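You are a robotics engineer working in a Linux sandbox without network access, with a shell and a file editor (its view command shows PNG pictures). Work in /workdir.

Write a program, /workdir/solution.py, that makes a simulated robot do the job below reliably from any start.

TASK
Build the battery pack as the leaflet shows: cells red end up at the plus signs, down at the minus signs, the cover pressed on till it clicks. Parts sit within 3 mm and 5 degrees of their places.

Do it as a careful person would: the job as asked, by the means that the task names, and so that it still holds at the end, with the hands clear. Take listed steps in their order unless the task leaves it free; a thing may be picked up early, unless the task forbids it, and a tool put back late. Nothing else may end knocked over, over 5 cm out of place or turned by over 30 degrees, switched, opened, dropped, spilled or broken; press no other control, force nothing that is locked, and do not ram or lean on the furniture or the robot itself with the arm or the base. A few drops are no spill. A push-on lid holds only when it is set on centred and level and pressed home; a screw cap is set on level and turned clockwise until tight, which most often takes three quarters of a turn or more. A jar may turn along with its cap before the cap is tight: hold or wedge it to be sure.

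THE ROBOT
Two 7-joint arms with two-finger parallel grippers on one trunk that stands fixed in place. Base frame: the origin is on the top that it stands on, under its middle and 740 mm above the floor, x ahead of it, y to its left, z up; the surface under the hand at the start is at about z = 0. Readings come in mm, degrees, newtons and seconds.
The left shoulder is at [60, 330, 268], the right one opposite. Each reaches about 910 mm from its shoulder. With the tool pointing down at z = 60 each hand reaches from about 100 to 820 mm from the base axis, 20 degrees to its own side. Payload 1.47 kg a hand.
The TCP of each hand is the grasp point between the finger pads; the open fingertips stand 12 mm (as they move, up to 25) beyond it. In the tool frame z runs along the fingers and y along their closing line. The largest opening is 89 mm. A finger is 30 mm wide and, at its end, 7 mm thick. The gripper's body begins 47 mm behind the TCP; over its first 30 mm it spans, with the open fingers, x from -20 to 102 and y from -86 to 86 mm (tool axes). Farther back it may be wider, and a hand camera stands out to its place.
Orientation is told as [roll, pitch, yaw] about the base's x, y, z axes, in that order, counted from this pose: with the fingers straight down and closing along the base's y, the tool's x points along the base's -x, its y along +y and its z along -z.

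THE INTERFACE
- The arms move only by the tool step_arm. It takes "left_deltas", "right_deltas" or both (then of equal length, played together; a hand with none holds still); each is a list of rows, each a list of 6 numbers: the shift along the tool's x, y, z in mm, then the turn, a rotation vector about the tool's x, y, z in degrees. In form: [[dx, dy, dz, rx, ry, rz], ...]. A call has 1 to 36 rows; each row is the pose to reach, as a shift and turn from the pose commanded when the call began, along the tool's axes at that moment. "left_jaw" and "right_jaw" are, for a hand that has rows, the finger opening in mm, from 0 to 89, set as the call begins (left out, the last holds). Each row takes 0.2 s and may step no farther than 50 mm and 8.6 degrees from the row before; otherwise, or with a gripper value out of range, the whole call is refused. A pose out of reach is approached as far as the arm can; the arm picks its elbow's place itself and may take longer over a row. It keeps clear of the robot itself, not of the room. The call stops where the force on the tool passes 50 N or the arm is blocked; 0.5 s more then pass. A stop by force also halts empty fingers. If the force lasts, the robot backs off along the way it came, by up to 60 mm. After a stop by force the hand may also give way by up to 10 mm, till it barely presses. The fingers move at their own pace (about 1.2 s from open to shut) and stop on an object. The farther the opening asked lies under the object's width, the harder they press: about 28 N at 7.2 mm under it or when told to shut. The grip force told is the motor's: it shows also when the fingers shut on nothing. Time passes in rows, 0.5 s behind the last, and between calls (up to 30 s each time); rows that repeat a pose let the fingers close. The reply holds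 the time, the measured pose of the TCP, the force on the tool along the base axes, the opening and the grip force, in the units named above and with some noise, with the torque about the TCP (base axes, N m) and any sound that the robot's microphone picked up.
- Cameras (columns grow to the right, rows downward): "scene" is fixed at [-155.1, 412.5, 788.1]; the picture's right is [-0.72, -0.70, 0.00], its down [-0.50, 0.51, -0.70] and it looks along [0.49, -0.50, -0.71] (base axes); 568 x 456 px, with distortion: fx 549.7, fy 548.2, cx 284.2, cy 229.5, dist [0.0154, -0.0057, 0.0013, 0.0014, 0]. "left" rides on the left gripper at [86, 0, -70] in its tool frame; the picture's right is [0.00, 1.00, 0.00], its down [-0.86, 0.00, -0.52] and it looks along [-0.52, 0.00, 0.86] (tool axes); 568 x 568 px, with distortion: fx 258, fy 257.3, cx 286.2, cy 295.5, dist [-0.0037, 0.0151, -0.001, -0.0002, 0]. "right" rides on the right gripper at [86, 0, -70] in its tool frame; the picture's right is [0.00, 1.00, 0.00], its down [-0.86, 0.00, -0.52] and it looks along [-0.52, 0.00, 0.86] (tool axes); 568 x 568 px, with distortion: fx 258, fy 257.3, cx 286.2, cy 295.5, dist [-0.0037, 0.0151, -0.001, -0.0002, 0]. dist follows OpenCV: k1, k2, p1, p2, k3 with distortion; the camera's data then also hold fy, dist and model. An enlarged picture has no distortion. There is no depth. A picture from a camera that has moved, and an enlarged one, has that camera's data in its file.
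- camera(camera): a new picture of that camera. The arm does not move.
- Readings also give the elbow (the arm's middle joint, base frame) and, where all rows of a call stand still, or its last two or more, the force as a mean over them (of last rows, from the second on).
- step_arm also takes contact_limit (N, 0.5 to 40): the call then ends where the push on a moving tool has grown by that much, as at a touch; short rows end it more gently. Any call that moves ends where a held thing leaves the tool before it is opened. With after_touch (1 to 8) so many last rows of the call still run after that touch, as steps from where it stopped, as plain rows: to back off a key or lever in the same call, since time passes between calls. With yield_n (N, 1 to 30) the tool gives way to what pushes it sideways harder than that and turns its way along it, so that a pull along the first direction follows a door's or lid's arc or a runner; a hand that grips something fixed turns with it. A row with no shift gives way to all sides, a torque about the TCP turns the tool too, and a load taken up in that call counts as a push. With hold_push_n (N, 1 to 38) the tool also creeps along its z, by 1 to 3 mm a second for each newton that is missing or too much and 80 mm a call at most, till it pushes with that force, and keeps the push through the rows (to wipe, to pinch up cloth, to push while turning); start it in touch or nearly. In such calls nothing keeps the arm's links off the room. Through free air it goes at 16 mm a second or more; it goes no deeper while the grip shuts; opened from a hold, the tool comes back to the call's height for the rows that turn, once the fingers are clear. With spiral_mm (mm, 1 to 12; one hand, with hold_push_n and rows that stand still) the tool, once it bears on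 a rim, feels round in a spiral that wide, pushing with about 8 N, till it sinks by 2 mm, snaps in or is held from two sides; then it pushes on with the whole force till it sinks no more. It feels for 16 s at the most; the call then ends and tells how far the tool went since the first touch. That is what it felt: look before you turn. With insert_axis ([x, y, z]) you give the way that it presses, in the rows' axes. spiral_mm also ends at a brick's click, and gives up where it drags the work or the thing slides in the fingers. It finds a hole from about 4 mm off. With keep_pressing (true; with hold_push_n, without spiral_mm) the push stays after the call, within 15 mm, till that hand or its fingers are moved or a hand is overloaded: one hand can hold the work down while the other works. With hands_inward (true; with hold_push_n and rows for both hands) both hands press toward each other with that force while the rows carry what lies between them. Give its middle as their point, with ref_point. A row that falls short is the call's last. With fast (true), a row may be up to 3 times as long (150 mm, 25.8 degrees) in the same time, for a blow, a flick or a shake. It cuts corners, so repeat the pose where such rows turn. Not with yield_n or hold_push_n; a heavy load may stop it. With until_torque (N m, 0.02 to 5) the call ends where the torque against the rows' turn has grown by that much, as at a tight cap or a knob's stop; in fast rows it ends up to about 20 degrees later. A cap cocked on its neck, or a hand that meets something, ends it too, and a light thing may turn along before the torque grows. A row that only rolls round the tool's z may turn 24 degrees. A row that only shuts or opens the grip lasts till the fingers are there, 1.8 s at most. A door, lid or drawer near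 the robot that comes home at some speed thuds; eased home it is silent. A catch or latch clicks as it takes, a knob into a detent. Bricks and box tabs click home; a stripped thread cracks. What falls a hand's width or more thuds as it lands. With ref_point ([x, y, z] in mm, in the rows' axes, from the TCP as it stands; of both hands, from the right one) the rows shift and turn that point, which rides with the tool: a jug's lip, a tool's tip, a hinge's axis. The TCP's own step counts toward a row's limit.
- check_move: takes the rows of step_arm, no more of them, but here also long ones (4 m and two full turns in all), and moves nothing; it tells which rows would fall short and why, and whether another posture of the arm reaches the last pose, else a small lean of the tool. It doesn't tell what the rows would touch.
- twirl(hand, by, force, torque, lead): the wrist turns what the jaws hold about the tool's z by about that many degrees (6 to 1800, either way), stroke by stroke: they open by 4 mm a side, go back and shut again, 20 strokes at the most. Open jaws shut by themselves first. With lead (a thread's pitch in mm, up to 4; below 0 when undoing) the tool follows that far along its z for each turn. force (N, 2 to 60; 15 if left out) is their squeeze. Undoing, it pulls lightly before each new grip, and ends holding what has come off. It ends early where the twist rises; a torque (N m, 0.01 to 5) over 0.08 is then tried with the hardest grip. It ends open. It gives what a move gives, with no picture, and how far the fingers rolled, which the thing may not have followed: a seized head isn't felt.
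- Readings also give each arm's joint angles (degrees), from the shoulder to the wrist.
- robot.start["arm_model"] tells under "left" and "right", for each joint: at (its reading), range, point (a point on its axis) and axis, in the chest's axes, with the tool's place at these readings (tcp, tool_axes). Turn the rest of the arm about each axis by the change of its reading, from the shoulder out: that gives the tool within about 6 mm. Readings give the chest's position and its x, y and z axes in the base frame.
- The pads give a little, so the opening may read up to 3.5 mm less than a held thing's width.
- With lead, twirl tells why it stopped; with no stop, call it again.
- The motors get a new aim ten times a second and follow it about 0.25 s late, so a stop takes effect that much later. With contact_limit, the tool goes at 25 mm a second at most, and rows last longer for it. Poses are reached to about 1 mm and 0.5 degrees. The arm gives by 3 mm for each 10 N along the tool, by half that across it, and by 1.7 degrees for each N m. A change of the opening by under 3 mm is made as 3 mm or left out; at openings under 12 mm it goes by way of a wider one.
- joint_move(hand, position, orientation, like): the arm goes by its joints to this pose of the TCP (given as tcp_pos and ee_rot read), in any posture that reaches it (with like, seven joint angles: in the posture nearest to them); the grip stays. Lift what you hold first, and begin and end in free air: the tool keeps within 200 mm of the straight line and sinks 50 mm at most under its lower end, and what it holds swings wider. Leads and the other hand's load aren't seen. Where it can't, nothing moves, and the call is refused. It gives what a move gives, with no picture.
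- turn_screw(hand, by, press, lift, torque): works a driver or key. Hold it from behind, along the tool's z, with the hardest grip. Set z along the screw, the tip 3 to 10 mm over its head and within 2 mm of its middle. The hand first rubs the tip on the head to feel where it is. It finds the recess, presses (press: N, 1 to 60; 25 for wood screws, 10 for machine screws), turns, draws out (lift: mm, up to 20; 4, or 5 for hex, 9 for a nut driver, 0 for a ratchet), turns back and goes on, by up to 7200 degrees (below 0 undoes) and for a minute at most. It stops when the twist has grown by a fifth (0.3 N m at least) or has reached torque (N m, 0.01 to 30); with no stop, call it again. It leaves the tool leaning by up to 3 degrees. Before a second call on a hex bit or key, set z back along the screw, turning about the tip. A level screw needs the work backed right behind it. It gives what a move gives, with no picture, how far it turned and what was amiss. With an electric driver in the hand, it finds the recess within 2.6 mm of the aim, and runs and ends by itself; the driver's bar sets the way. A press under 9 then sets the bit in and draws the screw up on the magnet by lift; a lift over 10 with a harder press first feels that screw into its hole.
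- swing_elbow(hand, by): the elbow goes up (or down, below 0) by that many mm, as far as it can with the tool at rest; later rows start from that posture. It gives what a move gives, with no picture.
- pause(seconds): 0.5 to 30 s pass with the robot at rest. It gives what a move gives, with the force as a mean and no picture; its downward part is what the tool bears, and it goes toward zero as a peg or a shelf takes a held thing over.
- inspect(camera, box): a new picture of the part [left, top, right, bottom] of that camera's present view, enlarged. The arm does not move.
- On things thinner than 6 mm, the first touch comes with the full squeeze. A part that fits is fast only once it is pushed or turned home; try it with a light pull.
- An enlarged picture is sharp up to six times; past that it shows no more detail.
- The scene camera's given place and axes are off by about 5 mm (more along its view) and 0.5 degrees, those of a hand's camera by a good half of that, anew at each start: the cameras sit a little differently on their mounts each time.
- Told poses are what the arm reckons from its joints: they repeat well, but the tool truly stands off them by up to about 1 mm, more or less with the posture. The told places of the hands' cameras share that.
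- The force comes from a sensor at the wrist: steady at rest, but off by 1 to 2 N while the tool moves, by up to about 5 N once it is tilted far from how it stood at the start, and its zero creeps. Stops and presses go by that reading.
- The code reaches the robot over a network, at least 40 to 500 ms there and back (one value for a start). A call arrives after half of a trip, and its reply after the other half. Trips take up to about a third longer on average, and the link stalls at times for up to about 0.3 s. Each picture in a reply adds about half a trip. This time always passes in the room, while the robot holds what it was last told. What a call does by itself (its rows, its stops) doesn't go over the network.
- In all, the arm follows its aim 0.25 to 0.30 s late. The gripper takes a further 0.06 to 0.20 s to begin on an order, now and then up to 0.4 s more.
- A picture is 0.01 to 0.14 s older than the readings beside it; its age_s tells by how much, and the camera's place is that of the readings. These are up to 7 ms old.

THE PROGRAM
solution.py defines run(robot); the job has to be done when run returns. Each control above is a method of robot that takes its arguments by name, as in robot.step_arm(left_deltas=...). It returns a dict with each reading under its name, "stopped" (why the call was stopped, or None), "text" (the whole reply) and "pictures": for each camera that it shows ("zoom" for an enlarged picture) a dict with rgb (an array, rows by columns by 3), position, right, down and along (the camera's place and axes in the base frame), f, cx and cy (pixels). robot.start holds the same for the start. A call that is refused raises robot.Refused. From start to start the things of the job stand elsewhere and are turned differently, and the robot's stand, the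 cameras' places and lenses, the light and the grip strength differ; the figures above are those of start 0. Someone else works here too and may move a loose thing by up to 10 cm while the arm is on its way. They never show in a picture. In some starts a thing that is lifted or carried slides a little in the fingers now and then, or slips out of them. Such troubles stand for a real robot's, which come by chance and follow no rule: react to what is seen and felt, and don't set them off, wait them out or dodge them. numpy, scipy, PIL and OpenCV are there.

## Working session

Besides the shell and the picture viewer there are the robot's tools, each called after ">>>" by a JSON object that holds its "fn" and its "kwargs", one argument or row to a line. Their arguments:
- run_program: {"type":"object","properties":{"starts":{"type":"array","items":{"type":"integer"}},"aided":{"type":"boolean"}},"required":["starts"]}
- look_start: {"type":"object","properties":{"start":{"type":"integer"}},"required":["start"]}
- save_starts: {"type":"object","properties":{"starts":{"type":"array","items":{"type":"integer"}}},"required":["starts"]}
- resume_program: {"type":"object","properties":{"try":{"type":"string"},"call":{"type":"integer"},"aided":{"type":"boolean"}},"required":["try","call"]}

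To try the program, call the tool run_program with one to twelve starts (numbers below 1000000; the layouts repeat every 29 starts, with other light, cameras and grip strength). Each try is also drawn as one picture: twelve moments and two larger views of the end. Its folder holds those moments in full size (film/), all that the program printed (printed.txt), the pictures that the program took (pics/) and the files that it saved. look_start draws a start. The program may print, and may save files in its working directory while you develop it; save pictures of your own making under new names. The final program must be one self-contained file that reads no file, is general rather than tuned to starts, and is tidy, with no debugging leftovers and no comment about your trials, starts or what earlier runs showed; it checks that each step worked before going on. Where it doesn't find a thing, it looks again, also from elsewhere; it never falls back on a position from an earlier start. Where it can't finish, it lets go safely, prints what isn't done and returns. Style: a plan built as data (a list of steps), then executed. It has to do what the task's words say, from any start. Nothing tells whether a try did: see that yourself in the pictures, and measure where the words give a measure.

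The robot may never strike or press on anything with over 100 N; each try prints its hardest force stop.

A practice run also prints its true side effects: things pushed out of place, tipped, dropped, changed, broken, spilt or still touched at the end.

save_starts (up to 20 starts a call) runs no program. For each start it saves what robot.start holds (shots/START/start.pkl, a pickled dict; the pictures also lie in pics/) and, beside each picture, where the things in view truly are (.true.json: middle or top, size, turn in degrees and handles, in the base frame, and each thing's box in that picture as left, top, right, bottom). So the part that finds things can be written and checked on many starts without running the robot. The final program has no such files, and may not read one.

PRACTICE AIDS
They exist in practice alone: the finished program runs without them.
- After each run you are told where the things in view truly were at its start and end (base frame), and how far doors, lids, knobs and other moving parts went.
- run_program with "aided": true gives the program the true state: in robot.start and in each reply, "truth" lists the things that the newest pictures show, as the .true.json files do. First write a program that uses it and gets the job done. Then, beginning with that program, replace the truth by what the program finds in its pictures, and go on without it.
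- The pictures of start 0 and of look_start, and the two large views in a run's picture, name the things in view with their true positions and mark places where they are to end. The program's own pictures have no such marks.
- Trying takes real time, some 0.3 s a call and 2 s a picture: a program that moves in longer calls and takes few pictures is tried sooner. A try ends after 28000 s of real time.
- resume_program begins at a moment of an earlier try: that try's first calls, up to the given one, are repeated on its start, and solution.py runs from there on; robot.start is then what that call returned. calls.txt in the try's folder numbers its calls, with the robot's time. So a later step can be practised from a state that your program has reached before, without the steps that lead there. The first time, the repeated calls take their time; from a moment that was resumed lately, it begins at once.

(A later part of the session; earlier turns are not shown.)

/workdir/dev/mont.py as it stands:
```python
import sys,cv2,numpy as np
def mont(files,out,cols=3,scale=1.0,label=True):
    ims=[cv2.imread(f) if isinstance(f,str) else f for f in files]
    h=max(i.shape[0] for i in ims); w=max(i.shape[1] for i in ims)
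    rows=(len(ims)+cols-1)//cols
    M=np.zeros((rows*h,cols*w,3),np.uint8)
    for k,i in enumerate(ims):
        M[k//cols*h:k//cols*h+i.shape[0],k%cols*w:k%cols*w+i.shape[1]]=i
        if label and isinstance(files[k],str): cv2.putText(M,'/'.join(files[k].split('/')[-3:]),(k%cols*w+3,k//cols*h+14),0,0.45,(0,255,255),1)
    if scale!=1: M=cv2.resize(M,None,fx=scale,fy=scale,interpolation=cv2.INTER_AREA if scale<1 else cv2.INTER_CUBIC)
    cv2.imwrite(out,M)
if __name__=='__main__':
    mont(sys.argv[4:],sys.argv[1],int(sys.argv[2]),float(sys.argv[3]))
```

View /workdir/view/a.png

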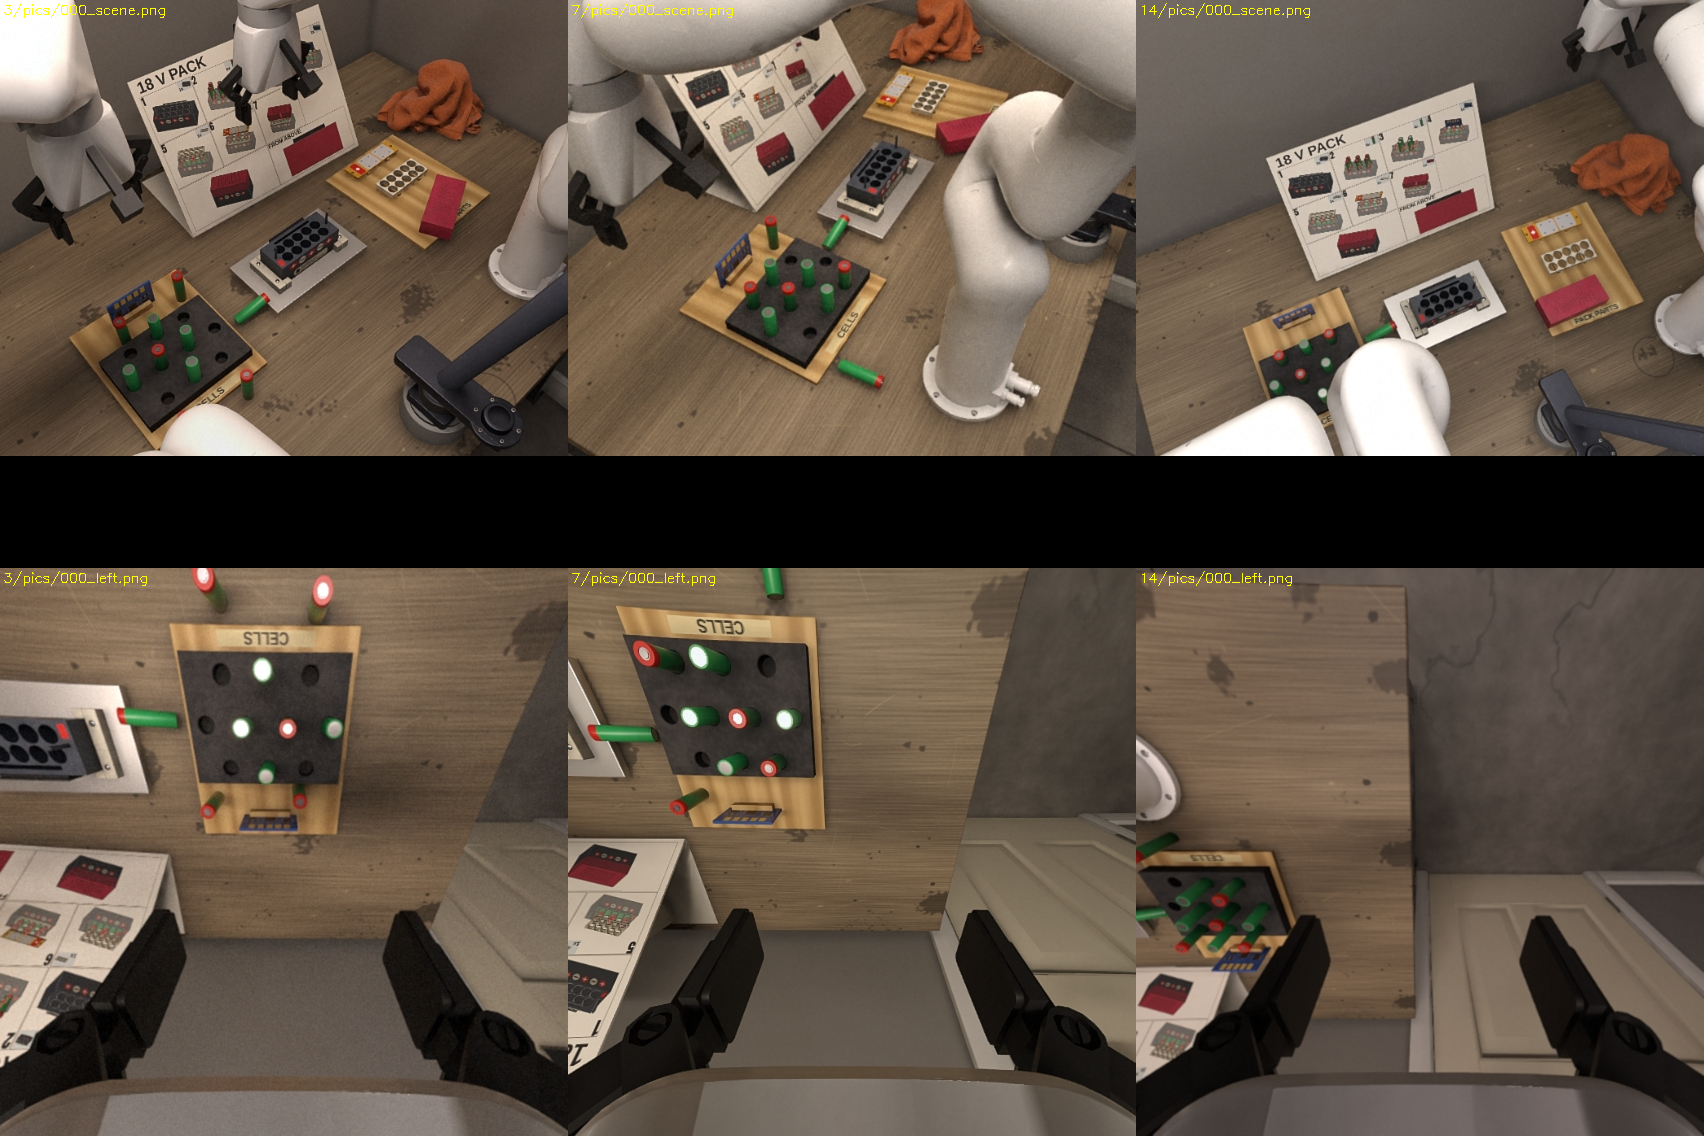

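```bash
cd /workdir; cat > solution.py <<'E'
import numpy as np, cv2
from scipy.spatial.transform import Rotation as Rot
R0=np.diag([-1.,1,-1])
def rpy(r,p,y): return Rot.from_euler('xyz',[r,p,y],degrees=True).as_matrix()@R0
class Bot:
    def __init__(s,robot): s.r=robot; s.last=robot.start
    def pose(s,h): return np.array(s.last[h+'_tcp_pos']), rpy(*s.last[h+'_ee_rot'])
    def go(s,h,p,R,**k):
        p0,Ra=s.pose(h)
        d=Ra.T@(np.array(p)-p0); w=Rot.from_matrix(Ra.T@R).as_rotvec(degrees=True)
        n=int(max(np.linalg.norm(d)/45,np.linalg.norm(w)/8))+1
        rows=[list(np.r_[d,w]*(i+1)/n) for i in range(n)]
        rows.append(rows[-1])
        s.last=s.r.step_arm(**{h+'_deltas':rows},**k)
        print(s.last['text'], list(s.last['pictures']))
def proj(c,P):
    d=np.array(P)-c['position']; z=d@c['along']
    return np.array([c['cx']+c['f']*(d@c['right'])/z,c['cy']+c['fy']*(d@c['down'])/z])
def run(robot):
    b=Bot(robot)
    b.go('right',[400,-138,300],rpy(0,-25,0))
    c=robot.camera(camera='right')['pictures']['right']
    for y in (-290,-190,-90,10):
        for x,z in ((640,200),(590,125),(540,50)):
            u,v=proj(c,[x,y,z])
            r=robot.inspect(camera='right',box=[int(u-55),int(v-55),int(u+55),int(v+55)])
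    print(r['text'],{k:v for k,v in r['pictures']['zoom'].items() if k!='rgb'},r['pictures']['zoom']['rgb'].shape)
    b.go('right',[349,-150,170],rpy(0,0,0))
    c=robot.camera(camera='right')['pictures']['right']
    u,v=proj(c,[349,-150,50]); robot.inspect(camera='right',box=[int(u-130),int(v-130),int(u+130),int(v+130)])
    b.go('right',[290,-150,100],rpy(0,-15,0))
    c=robot.camera(camera='right')['pictures']['right']
    u,v=proj(c,[349,-150,50]); robot.inspect(camera='right',box=[int(u-130),int(v-130),int(u+130),int(v+130)])
    b.go('right',[349,-150,170],rpy(0,0,0))
    b.go('right',[420,-150,170],rpy(0,0,0))
    c=robot.camera(camera='right')['pictures']['right']
    u,v=proj(c,[349,-150,50]); robot.inspect(camera='right',box=[int(u-130),int(v-130),int(u+130),int(v+130)])
    for P in ([405,-469,19],[327,-467,22],[232,-411,26]):
      for dx in (70,-30):
        b.go('right',[P[0]+dx,P[1],130],rpy(0,0,0))
        c=robot.camera(camera='right')['pictures']['right']
        u,v=proj(c,P); robot.inspect(camera='right',box=[int(u-130),int(v-130),int(u+130),int(v+130)])
    for P in ([445,145,37],[322,119,60]):
      for dx in (70,-30):
        b.go('left',[P[0]+dx,P[1],130],rpy(0,0,0))
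        c=robot.camera(camera='left')['pictures']['left']
        u,v=proj(c,P); robot.inspect(camera='left',box=[int(u-130),int(v-130),int(u+130),int(v+130)])
E
```

```text
(no output)
```

>>> {"fn": "run_program", "kwargs": {
  "starts": [0],
  "aided": true
}}

```text
start 0: the program ran to its end; ended at 53 s after 54 calls; force stops 0; side effects: none; picture: runs/003_start0/film.png
truly, at the start (base frame, mm): green cell middle [228.0, 193.0, 42.0], turned -143.0 degrees; green cell middle [272.0, 144.0, 44.0], turned -90.0 degrees; green cell middle [272.0, 94.0, 44.0], turned -90.0 degrees; green cell middle [321.0, 219.0, 44.0], turned -90.0 degrees; green cell middle [321.0, 169.0, 44.0], turned -90.0 degrees; green cell middle [322.0, 119.0, 44.0], turned -90.0 degrees; green cell middle [322.0, 69.0, 44.0], turned -90.0 degrees; green cell middle [371.0, 194.0, 44.0], turned -90.0 degrees; green cell middle [372.0, 144.0, 44.0], turned -90.0 degrees; green cell middle [372.0, 94.0, 44.0], turned -90.0 degrees; blue circuit board middle [445.0, 145.0, 37.0], turned -90.0 degrees; white cell spacer middle [327.0, -467.0, 22.0], turned -91.0 degrees; yellow contact plate middle [405.0, -469.0, 19.0], turned -91.0 degrees; red pack cover middle [232.0, -411.0, 26.0], turned -120.0 degrees; battery leaflet middle [604.0, -138.0, 133.0], turned -88.0 degrees; cell housing middle [349.0, -150.0, 53.0], turned -90.0 degrees
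truly, at the end (base frame, mm): green cell middle [228.0, 193.0, 42.0], turned -143.0 degrees; green cell middle [272.0, 144.0, 44.0], turned -90.0 degrees; green cell middle [272.0, 94.0, 44.0], turned -90.0 degrees; green cell middle [321.0, 219.0, 44.0], turned -90.0 degrees; green cell middle [321.0, 169.0, 44.0], turned -90.0 degrees; green cell middle [322.0, 119.0, 44.0], turned -90.0 degrees; green cell middle [322.0, 69.0, 44.0], turned -90.0 degrees; green cell middle [371.0, 194.0, 44.0], turned -90.0 degrees; green cell middle [372.0, 144.0, 44.0], turned -90.0 degrees; green cell middle [372.0, 94.0, 44.0], turned -90.0 degrees; blue circuit board middle [445.0, 145.0, 37.0], turned -90.0 degrees; white cell spacer middle [327.0, -467.0, 22.0], turned -91.0 degrees; yellow contact plate middle [405.0, -469.0, 19.0], turned -91.0 degrees; red pack cover middle [232.0, -411.0, 26.0], turned -120.0 degrees; cell board middle [352.0, 144.0, 15.0], turned -90.0 degrees; pack parts board middle [311.0, -467.0, 9.0], turned -91.0 degrees
.7, -47.4, 96.3, -165.9]
right_elbow: [-211.1, -453.0, 286.0]
left joints allow a turn about the tool's z of: [10.0, -360.0]
chest position: [0.1, -0.0, 267.8]
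chest axes: [[1.0, -0.0001, 0.0], [0.0001, 1.0, 0.0], [0.0, 0.0, 1.0]] []
time_s: 46.2
left_tcp_pos: [414.9, 144.7, 130.1]
left_ee_rot: [0.0, 0.0, 0.0]
left_contact_force: [0.3, 0.3, 0.2]
left_torque: [-0.06, 0.04, 0.0]
left_grip_width: 88.9
left_gripper_force: 0.1
left_joint angles: [61.4, -5.9, -33.7, 139.9, -4.6, 45.1, -148.9]
left_elbow: [92.0, 331.9, 564.0]
right_tcp_pos: [202.2, -410.4, 129.8]
right_ee_rot: [-0.1, -0.1, -0.3]
right_contact_force: [0.1, 0.4, 0.3]
right_torque: [-0.05, 0.02, 0.0]
right_grip_width: 88.9
right_gripper_force: 0.0
right_joint angles: [17.0, -93.4, -47.0, 175.7, -47.4, 96.3, -165.8]
right_elbow: [-210.0, -453.0, 285.9]
left joints allow a turn about the tool's z of: [70.0, -320.0]
chest position: [0.1, -0.0, 267.8]
chest axes: [[1.0, 0.0001, 0.0], [-0.0001, 1.0, 0.0], [0.0, 0.0, 1.0]] []
time_s: 48.9
left_tcp_pos: [392.3, 118.9, 130.1]
left_ee_rot: [0.0, 0.0, 0.0]
left_contact_force: [0.1, 0.4, 0.5]
left_torque: [-0.07, 0.02, -0.01]
left_grip_width: 88.9
left_gripper_force: 0.0
left_joint angles: [63.0, -7.0, -30.5, 141.2, -5.1, 45.0, -143.7]
left_elbow: [88.1, 333.9, 564.2]
right_tcp_pos: [202.1, -410.6, 129.7]
right_ee_rot: [-0.1, -0.1, -0.4]
right_contact_force: [0.2, 0.2, 0.2]
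right_torque: [-0.02, 0.03, 0.0]
right_grip_width: 88.9
right_gripper_force: 0.0
right_joint angles: [17.0, -93.4, -47.0, 175.7, -47.4, 96.3, -165.9]
right_elbow: [-210.9, -453.0, 286.1]
left joints allow a turn about the tool's z of: [30.0, -320.0]
chest position: [0.1, -0.0, 267.8]
chest axes: [[1.0, 0.0, 0.0], [0.0, 1.0, 0.0], [0.0, 0.0, 1.0]] []
time_s: 52.0
left_tcp_pos: [292.0, 119.4, 129.7]
left_ee_rot: [0.0, 0.0, 0.1]
left_contact_force: [0.0, 0.3, 0.3]
left_torque: [-0.05, 0.01, -0.01]
left_grip_width: 88.9
left_gripper_force: 0.1
left_joint angles: [65.7, -24.2, -24.2, 156.1, -13.3, 47.0, -127.3]
left_elbow: [48.3, 409.0, 555.0]
right_tcp_pos: [202.2, -410.5, 129.8]
right_ee_rot: [-0.1, -0.1, -0.3]
right_contact_force: [0.1, 0.2, 0.2]
right_torque: [-0.02, 0.02, 0.0]
right_grip_width: 88.9
right_gripper_force: 0.1
right_joint angles: [17.0, -93.4, -47.0, 175.7, -47.4, 96.3, -165.8]
right_elbow: [-210.9, -453.0, 286.1]
left joints allow a turn about the tool's z of: [80.0, -360.0]
chest position: [0.1, -0.0, 267.8]
chest axes: [[1.0, 0.0, 0.0], [0.0, 1.0, 0.0], [0.0, 0.0, 1.0]] []
```

```bash
cd /workdir; ls runs/003_start0 runs/003_start0/pics | tr '\n' ' '; head -8 runs/003_start0/calls.txt | cut -c1-300; grep -n "'position'" runs/003_start0/printed.txt | cut -c1-700; cat > dev/m2.py <<'E'
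import sys,cv2,glob
from mont import mont
fs=sorted(glob.glob('/workdir/runs/003_start0/pics/*zoom*.png'))
print(fs)
ims=[cv2.rotate(cv2.imread(f),cv2.ROTATE_180) for f in fs]
order=[9,6,3,0,10,7,4,1,11,8,5,2]
mont([ims[i] for i in order],'/workdir/view/a.png',4,0.7)
mont(ims[12:15],'/workdir/view/b.png',3,1)
mont(ims[15:21],'/workdir/view/c.png',3,1)
mont(ims[21:25],'/workdir/view/d.png',2,1)
E
cd dev; python3 m2.py >/dev/null
```

```text
runs/003_start0: calls.txt film film.png pics printed.txt solution.py  runs/003_start0/pics: 000_left.json 000_left.png 000_right.json 000_right.png 000_scene.json 000_scene.png 002_right.json 002_right.png 003_zoom.json 003_zoom.png 004_zoom.json 004_zoom.png 005_zoom.json 005_zoom.png 006_zoom.json 006_zoom.png 007_zoom.json 007_zoom.png 009_zoom.json 009_zoom.png 010_zoom.json 010_zoom.png 011_zoom.json 011_zoom.png 012_zoom.json 012_zoom.png 013_zoom.json 013_zoom.png 014_zoom.json 014_zoom.png 015_zoom.json 015_zoom.png 018_right.json 018_right.png 019_zoom.json 019_zoom.png 021_right.json 021_right.png 022_zoom.json 022_zoom.png 026_right.json 026_right.png 027_zoom.json 027_zoom.png 030_right.json 030_right.png 031_zoom.json 031_zoom.png 033_right.json 033_right.png 034_zoom.json 034_zoom.png 037_right.json 037_right.png 038_zoom.json 038_zoom.png 040_right.json 040_right.png 041_zoom.json 041_zoom.png 044_right.json 044_right.png 045_zoom.json 045_zoom.png 047_right.json 047_right.png 048_zoom.json 048_zoom.png 051_left.json 051_left.png 052_zoom.json 052_zoom.png 054_left.json 054_left.png 055_zoom.json 055_zoom.png 058_left.json 058_left.png 059_zoom.json 059_zoom.png 061_left.json 061_left.png 062_zoom.json 062_zoom.png 1 1.8 s step_arm
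2 2.3 s camera
3 3.0 s inspect
4 3.6 s inspect
5 4.3 s inspect
6 5.0 s inspect
7 5.6 s inspect
8 6.3 s inspect
21:5.15 times; it has an f, cx and cy of its own {'position': array([ 291.5, -138.8,  327.9]), 'right': array([-0.0022,  1.    ,  0.0013]), 'down': array([5.569e-01, 2.000e-04, 8.306e-01]), 'along': array([ 0.8306,  0.0025, -0.5569]), 'f': 1329.8, 'cx': -255.9, 'cy': 626.7, 'age_s': 0.131} (568, 568, 3)
```

View /workdir/view/a.png

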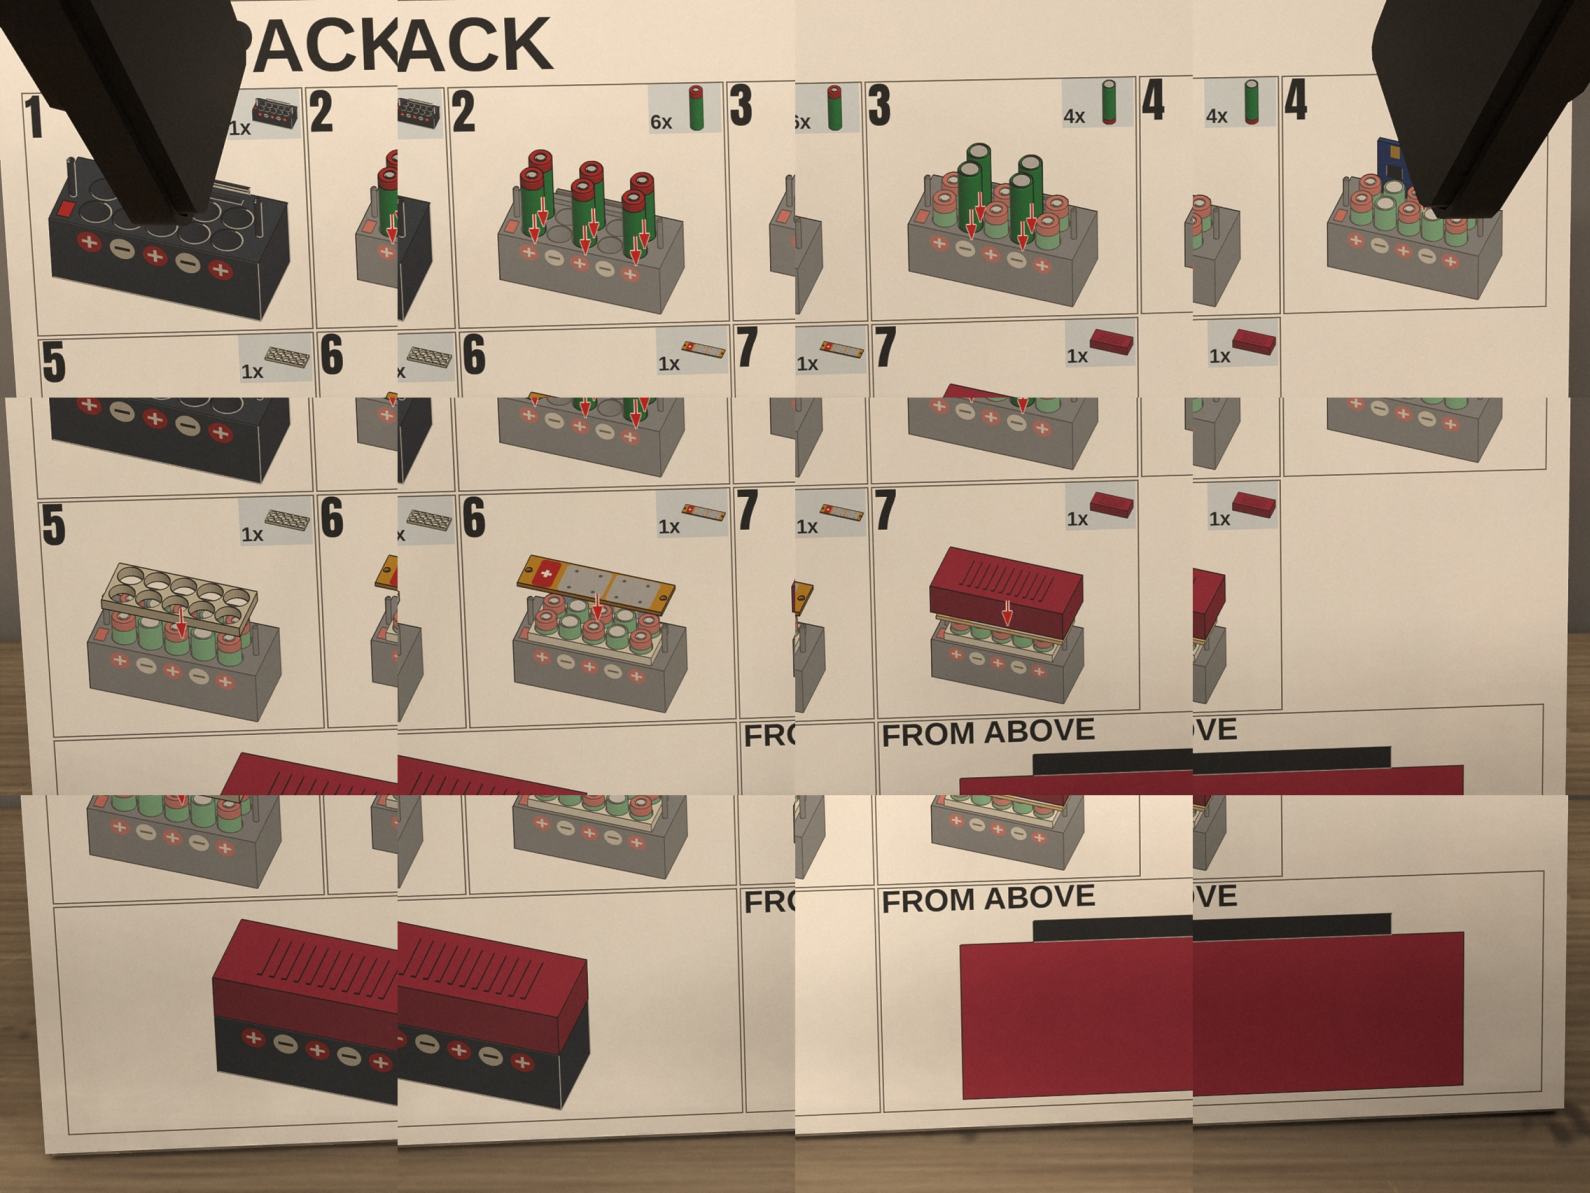

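View /workdir/view/b.png

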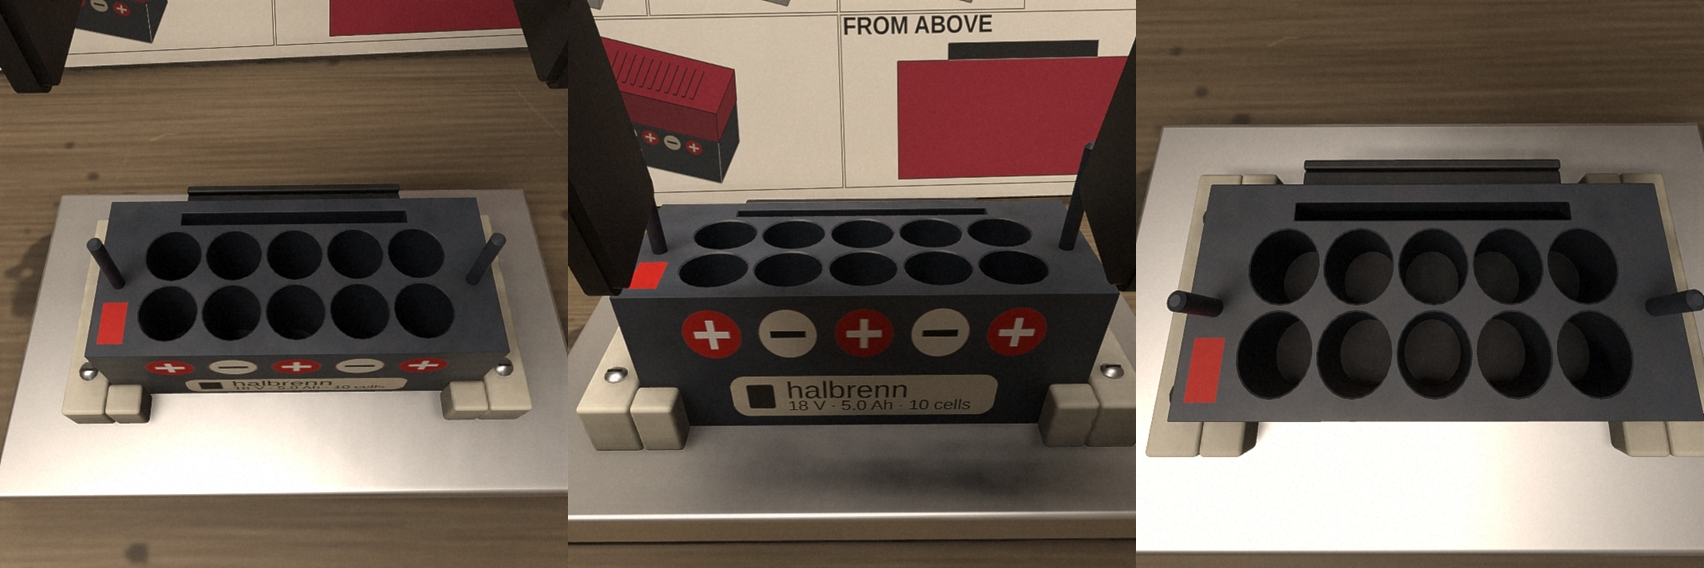

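View /workdir/view/c.png

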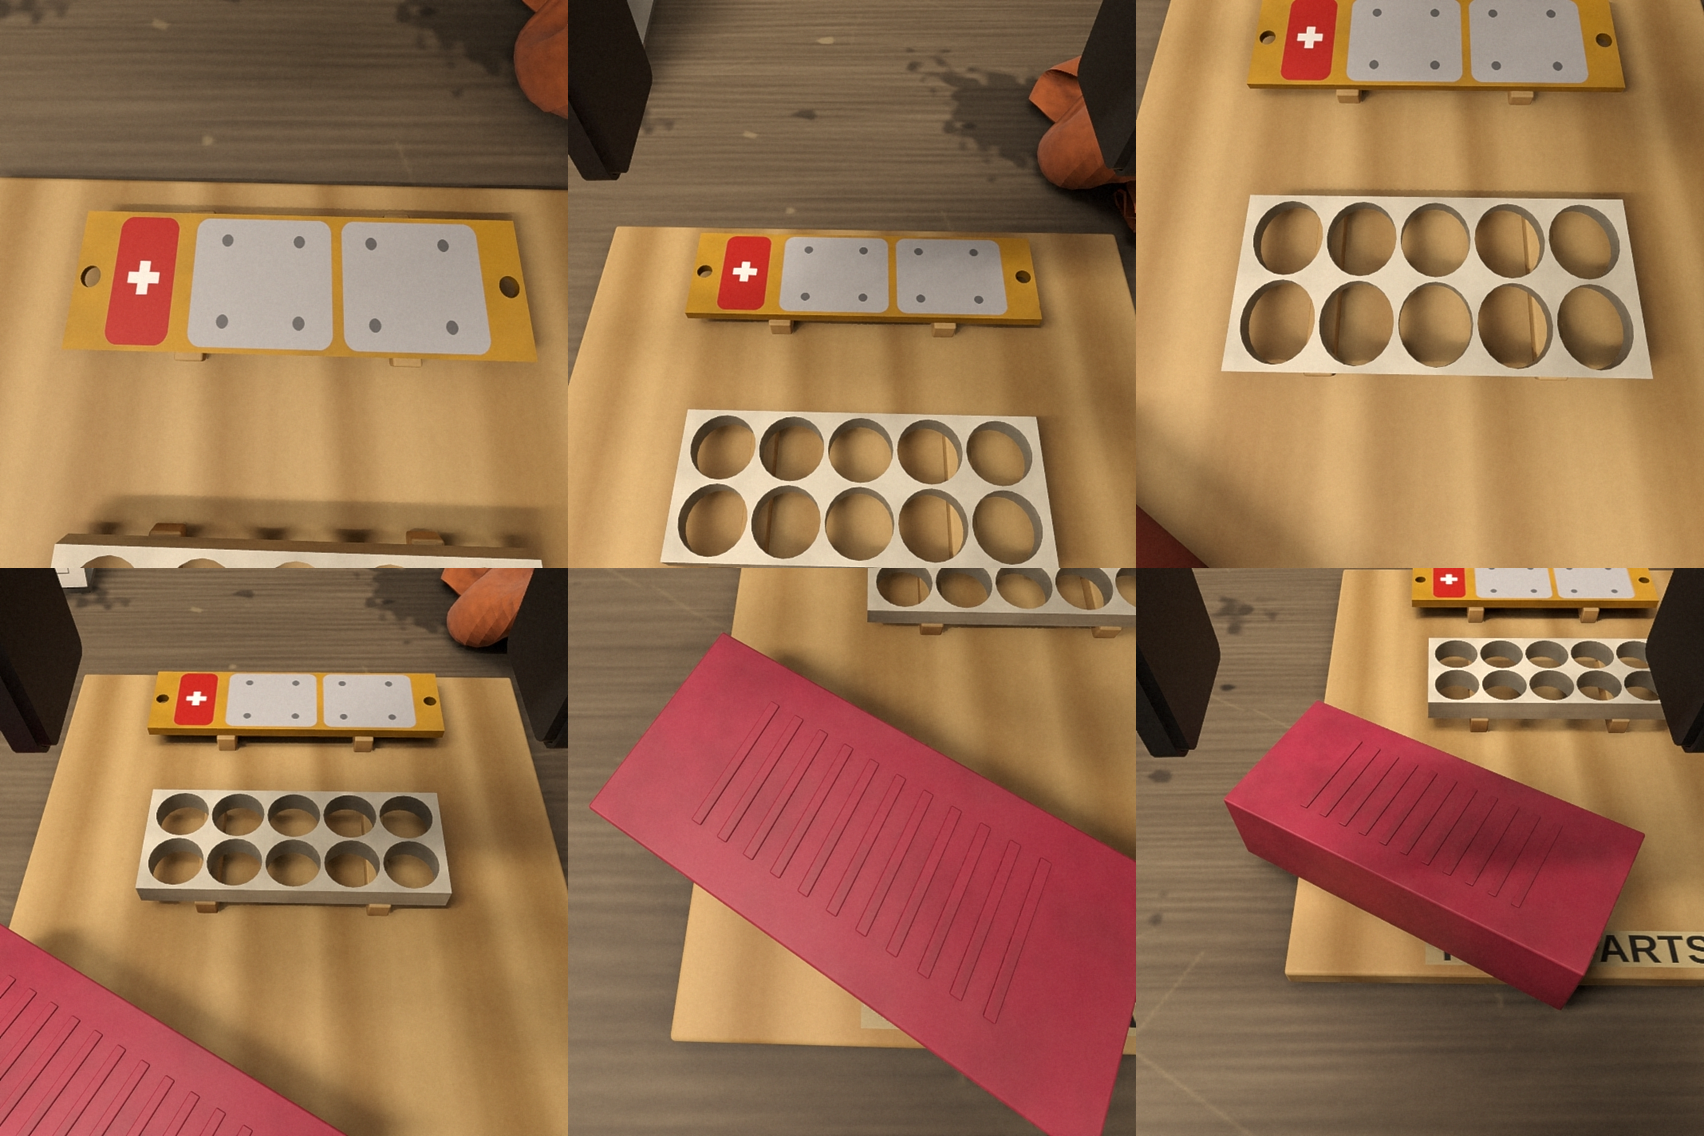

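View /workdir/view/d.png

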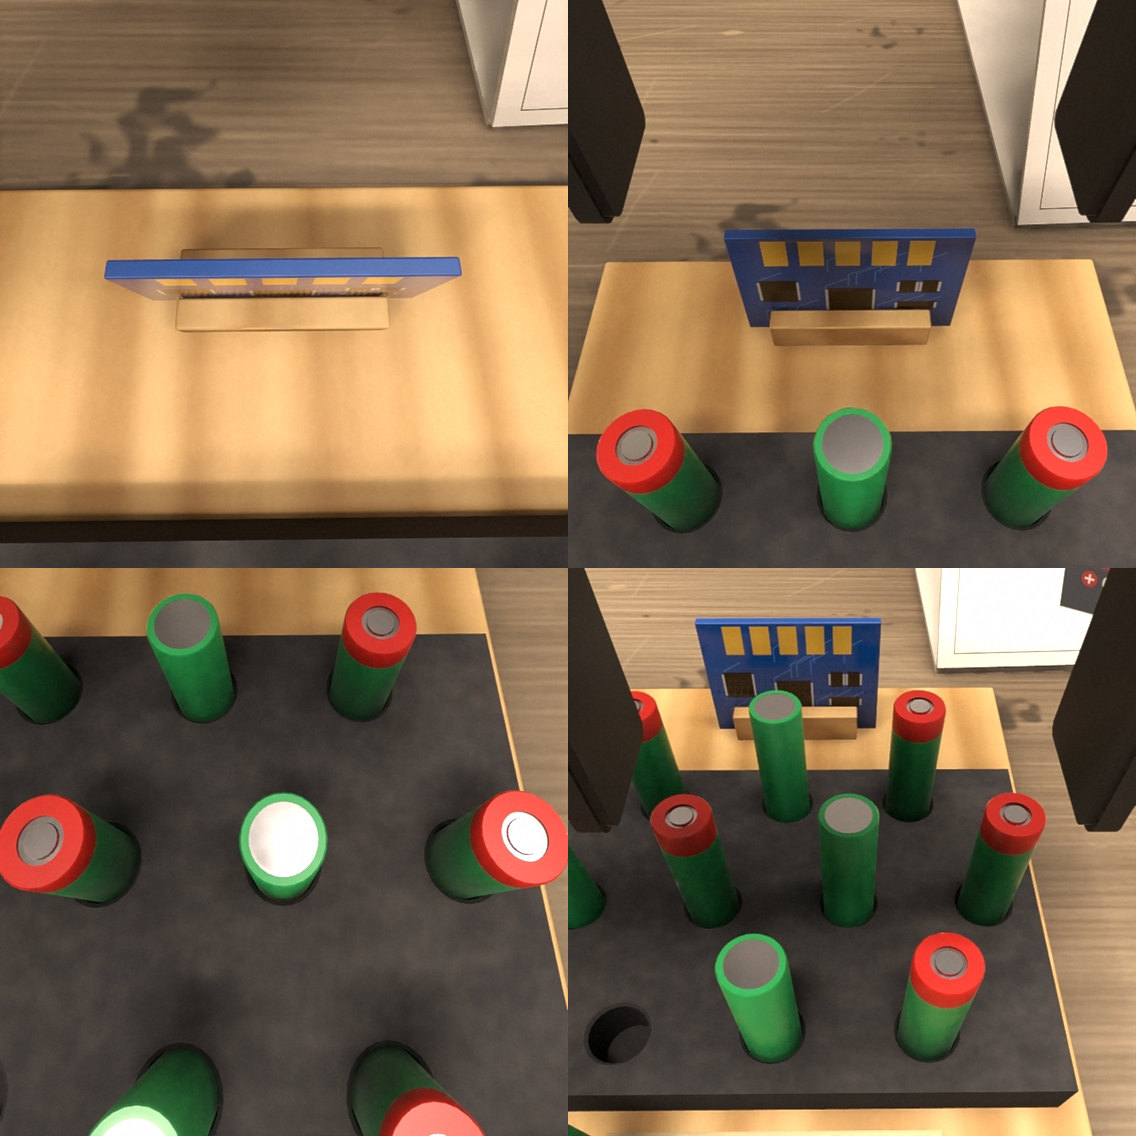

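```bash
cd /workdir/dev; cat > cam.py <<'E'
import json,cv2,numpy as np,glob
def load(f):
    c=json.load(open(f[:-4]+'.json'))
    for k in ('position','right','down','along'): c[k]=np.array(c[k],float)
    c['rgb']=cv2.imread(f)[:,:,::-1].copy()
    return c
def proj(c,P):
    d=np.asarray(P,float)-c['position']; z=d@c['along']
    x=d@c['right']/z; y=d@c['down']/z
    if 'dist' in c:
        k1,k2,p1,p2,k3=c['dist']; r=x*x+y*y; g=1+k1*r+k2*r*r+k3*r**3
        x,y=x*g+2*p1*x*y+p2*(r+2*x*x),y*g+p1*(r+2*y*y)+2*p2*x*y
    return np.stack([c['cx']+c['f']*x,c['cy']+c.get('fy',c['f'])*y],-1)
def ray(c,uv):
    x=(uv[0]-c['cx'])/c['f']; y=(uv[1]-c['cy'])/c.get('fy',c['f'])
    d=c['along']+x*c['right']+y*c['down']; return d/np.linalg.norm(d)
def tri(obs):
    A=np.zeros((3,3));b=np.zeros(3)
    for c,uv in obs:
        d=ray(c,uv); M=np.eye(3)-np.outer(d,d); A+=M; b+=M@c['position']
    return np.linalg.solve(A,b)
def onz(c,uv,z):
    d=ray(c,uv); return c['position']+d*(z-c['position'][2])/d[2]
def rect(c,cx,cy,z,hx,hy,s=6,grid=10):
    X,Y=np.meshgrid(cx+hx-np.arange(2*hx*s)/s,cy+hy-np.arange(2*hy*s)/s,indexing='ij')
    uv=proj(c,np.stack([X,Y,np.full_like(X,z)],-1)).astype(np.float32)
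    im=cv2.remap(c['rgb'][:,:,::-1],uv[...,0],uv[...,1],cv2.INTER_LINEAR)
    if grid:
        for a in range(-(hx//grid)*grid,hx,grid):
            for b in range(-(hy//grid)*grid,hy,grid):
                cv2.circle(im,(int((hy+b)*s),int((hx+a)*s)),3 if a==b==0 else 1,(0,255,0),-1)
    return im
E
cat > m3.py <<'E'
from cam import *
from mont import mont
fs=sorted(glob.glob('/workdir/runs/003_start0/pics/*zoom*.png'))
C=[load(f) for f in fs]
F=lambda u,v:(567-u%568,567-v%568)
a,b,c=C[12:15]
print('corner near-left',tri([(a,F(84,358)),(b,F(622,297)),(c,F(1169,420))]))
print('corner far-right',tri([(a,F(476,198)),(c,F(1653,184))]))
print('corner far-left',tri([(a,F(112,203)),(c,F(1212,185))]))
print('pin L',tri([(a,F(95,243)),(c,F(1176,300))]))
print('pin R',tri([(a,F(499,238)),(b,F(1089,146)),(c,F(1697,299))]))
mont([rect(k,345,-150,62,45,80,6) for k in (a,c)]+[rect(C[15],405,-469,21,45,80,6),rect(C[17],327,-467,26,45,80,6)],'/workdir/view/a.png',2)
E
python3 m3.py
```

```text
corner near-left [317.16242964 -88.54618571  65.01910294]
corner far-right [ 375.36838547 -221.60016734   65.40577624]
corner far-left [375.18685848 -87.17414896  63.67784629]
pin L [342.22181619 -94.91780989  93.6739345 ]
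pin R [ 342.76980183 -213.61118694   94.48706028]
```

View /workdir/view/a.png

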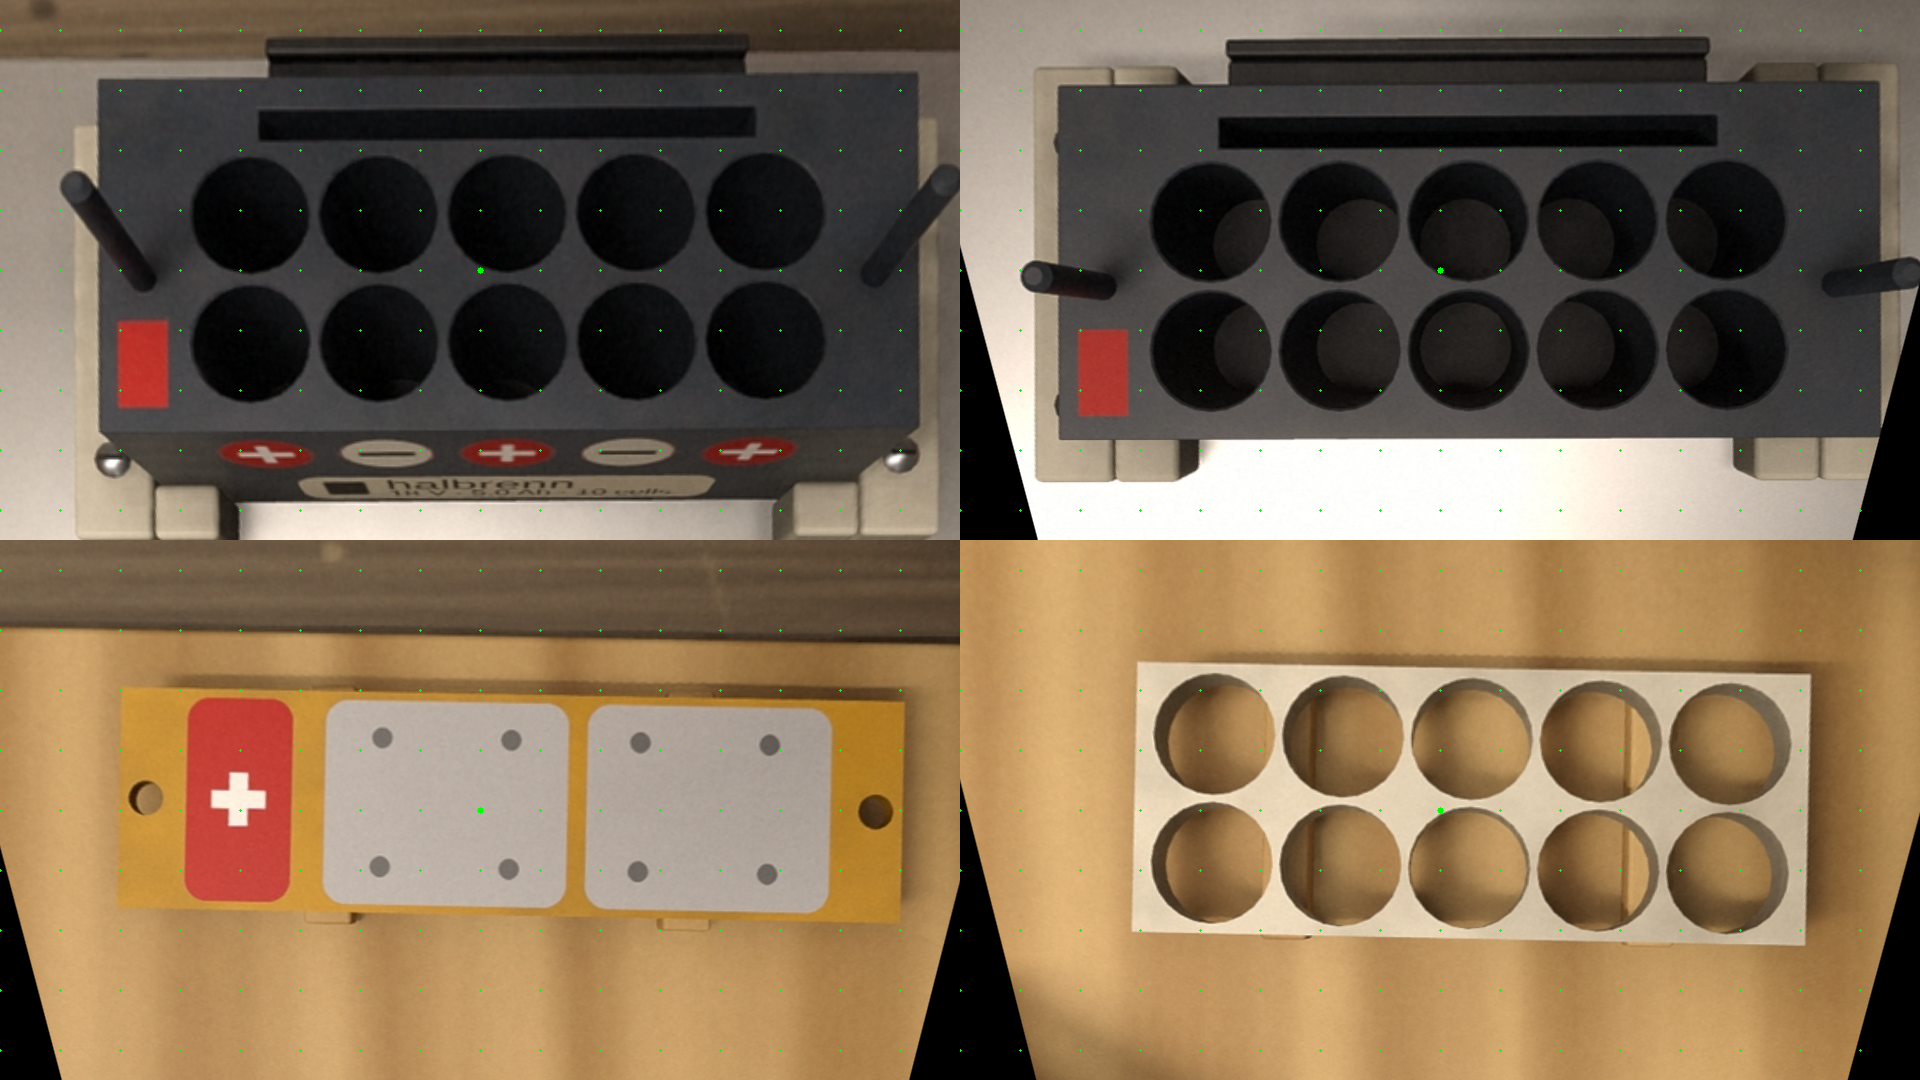

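```bash
cd /workdir; python3 - <<'E'
s=open('solution.py').read()
s=s[:s.index('def run(robot)')].replace("print(s.last['text'], list(s.last['pictures']))","print(h,s.last['time_s'],s.last[h+'_tcp_pos'],s.last[h+'_ee_rot'],s.last[h+'_contact_force'],s.last[h+'_grip_width'],s.last['stopped'])")
open('dev/basic.py','w').write(s)
s+='''
def run(robot):
    b=Bot(robot)
    b.go('left',[330,60,300],rpy(0,0,0),left_jaw=30)
    b.go('right',[330,-190,290],rpy(0,-55,90))
    for yaw,jaw in ((0,30),(90,30),(90,89),(90,0)):
        b.go('left',[330,60,300],rpy(0,0,yaw),left_jaw=jaw)
        robot.pause(seconds=1)
        c=robot.camera(camera='right')['pictures']['right']
        u,v=proj(c,[330,60,380]); robot.inspect(camera='right',box=[int(u-120),int(v-120),int(u+120),int(v+120)])
    b.go('right',[330,-300,290],rpy(0,0,0))
    b.go('left',[330,60,300],rpy(0,0,0))
    b.go('left',[350,380,300],rpy(0,0,0))
    for jaw in (0,18,30,45,60,75,89):
        b.go('left',[350,380,35],rpy(0,0,0),left_jaw=jaw)
        robot.pause(seconds=1)
        b.last=robot.step_arm(left_deltas=[[0,0,i,0,0,0] for i in range(1,30)],contact_limit=3)
        print(jaw,b.last['left_tcp_pos'],b.last['left_contact_force'],b.last['stopped'])
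    print(b.last['text'])
    b.go('left',[350,380,100],rpy(0,0,0))
    print(robot.check_move(left_deltas=[[0,0,-100,0,0,0],[0,0,-100,0,0,120],[-900,0,-100,0,0,0]]))
'''
open('solution.py','w').write(s)
E
```

```text
(no output)
```

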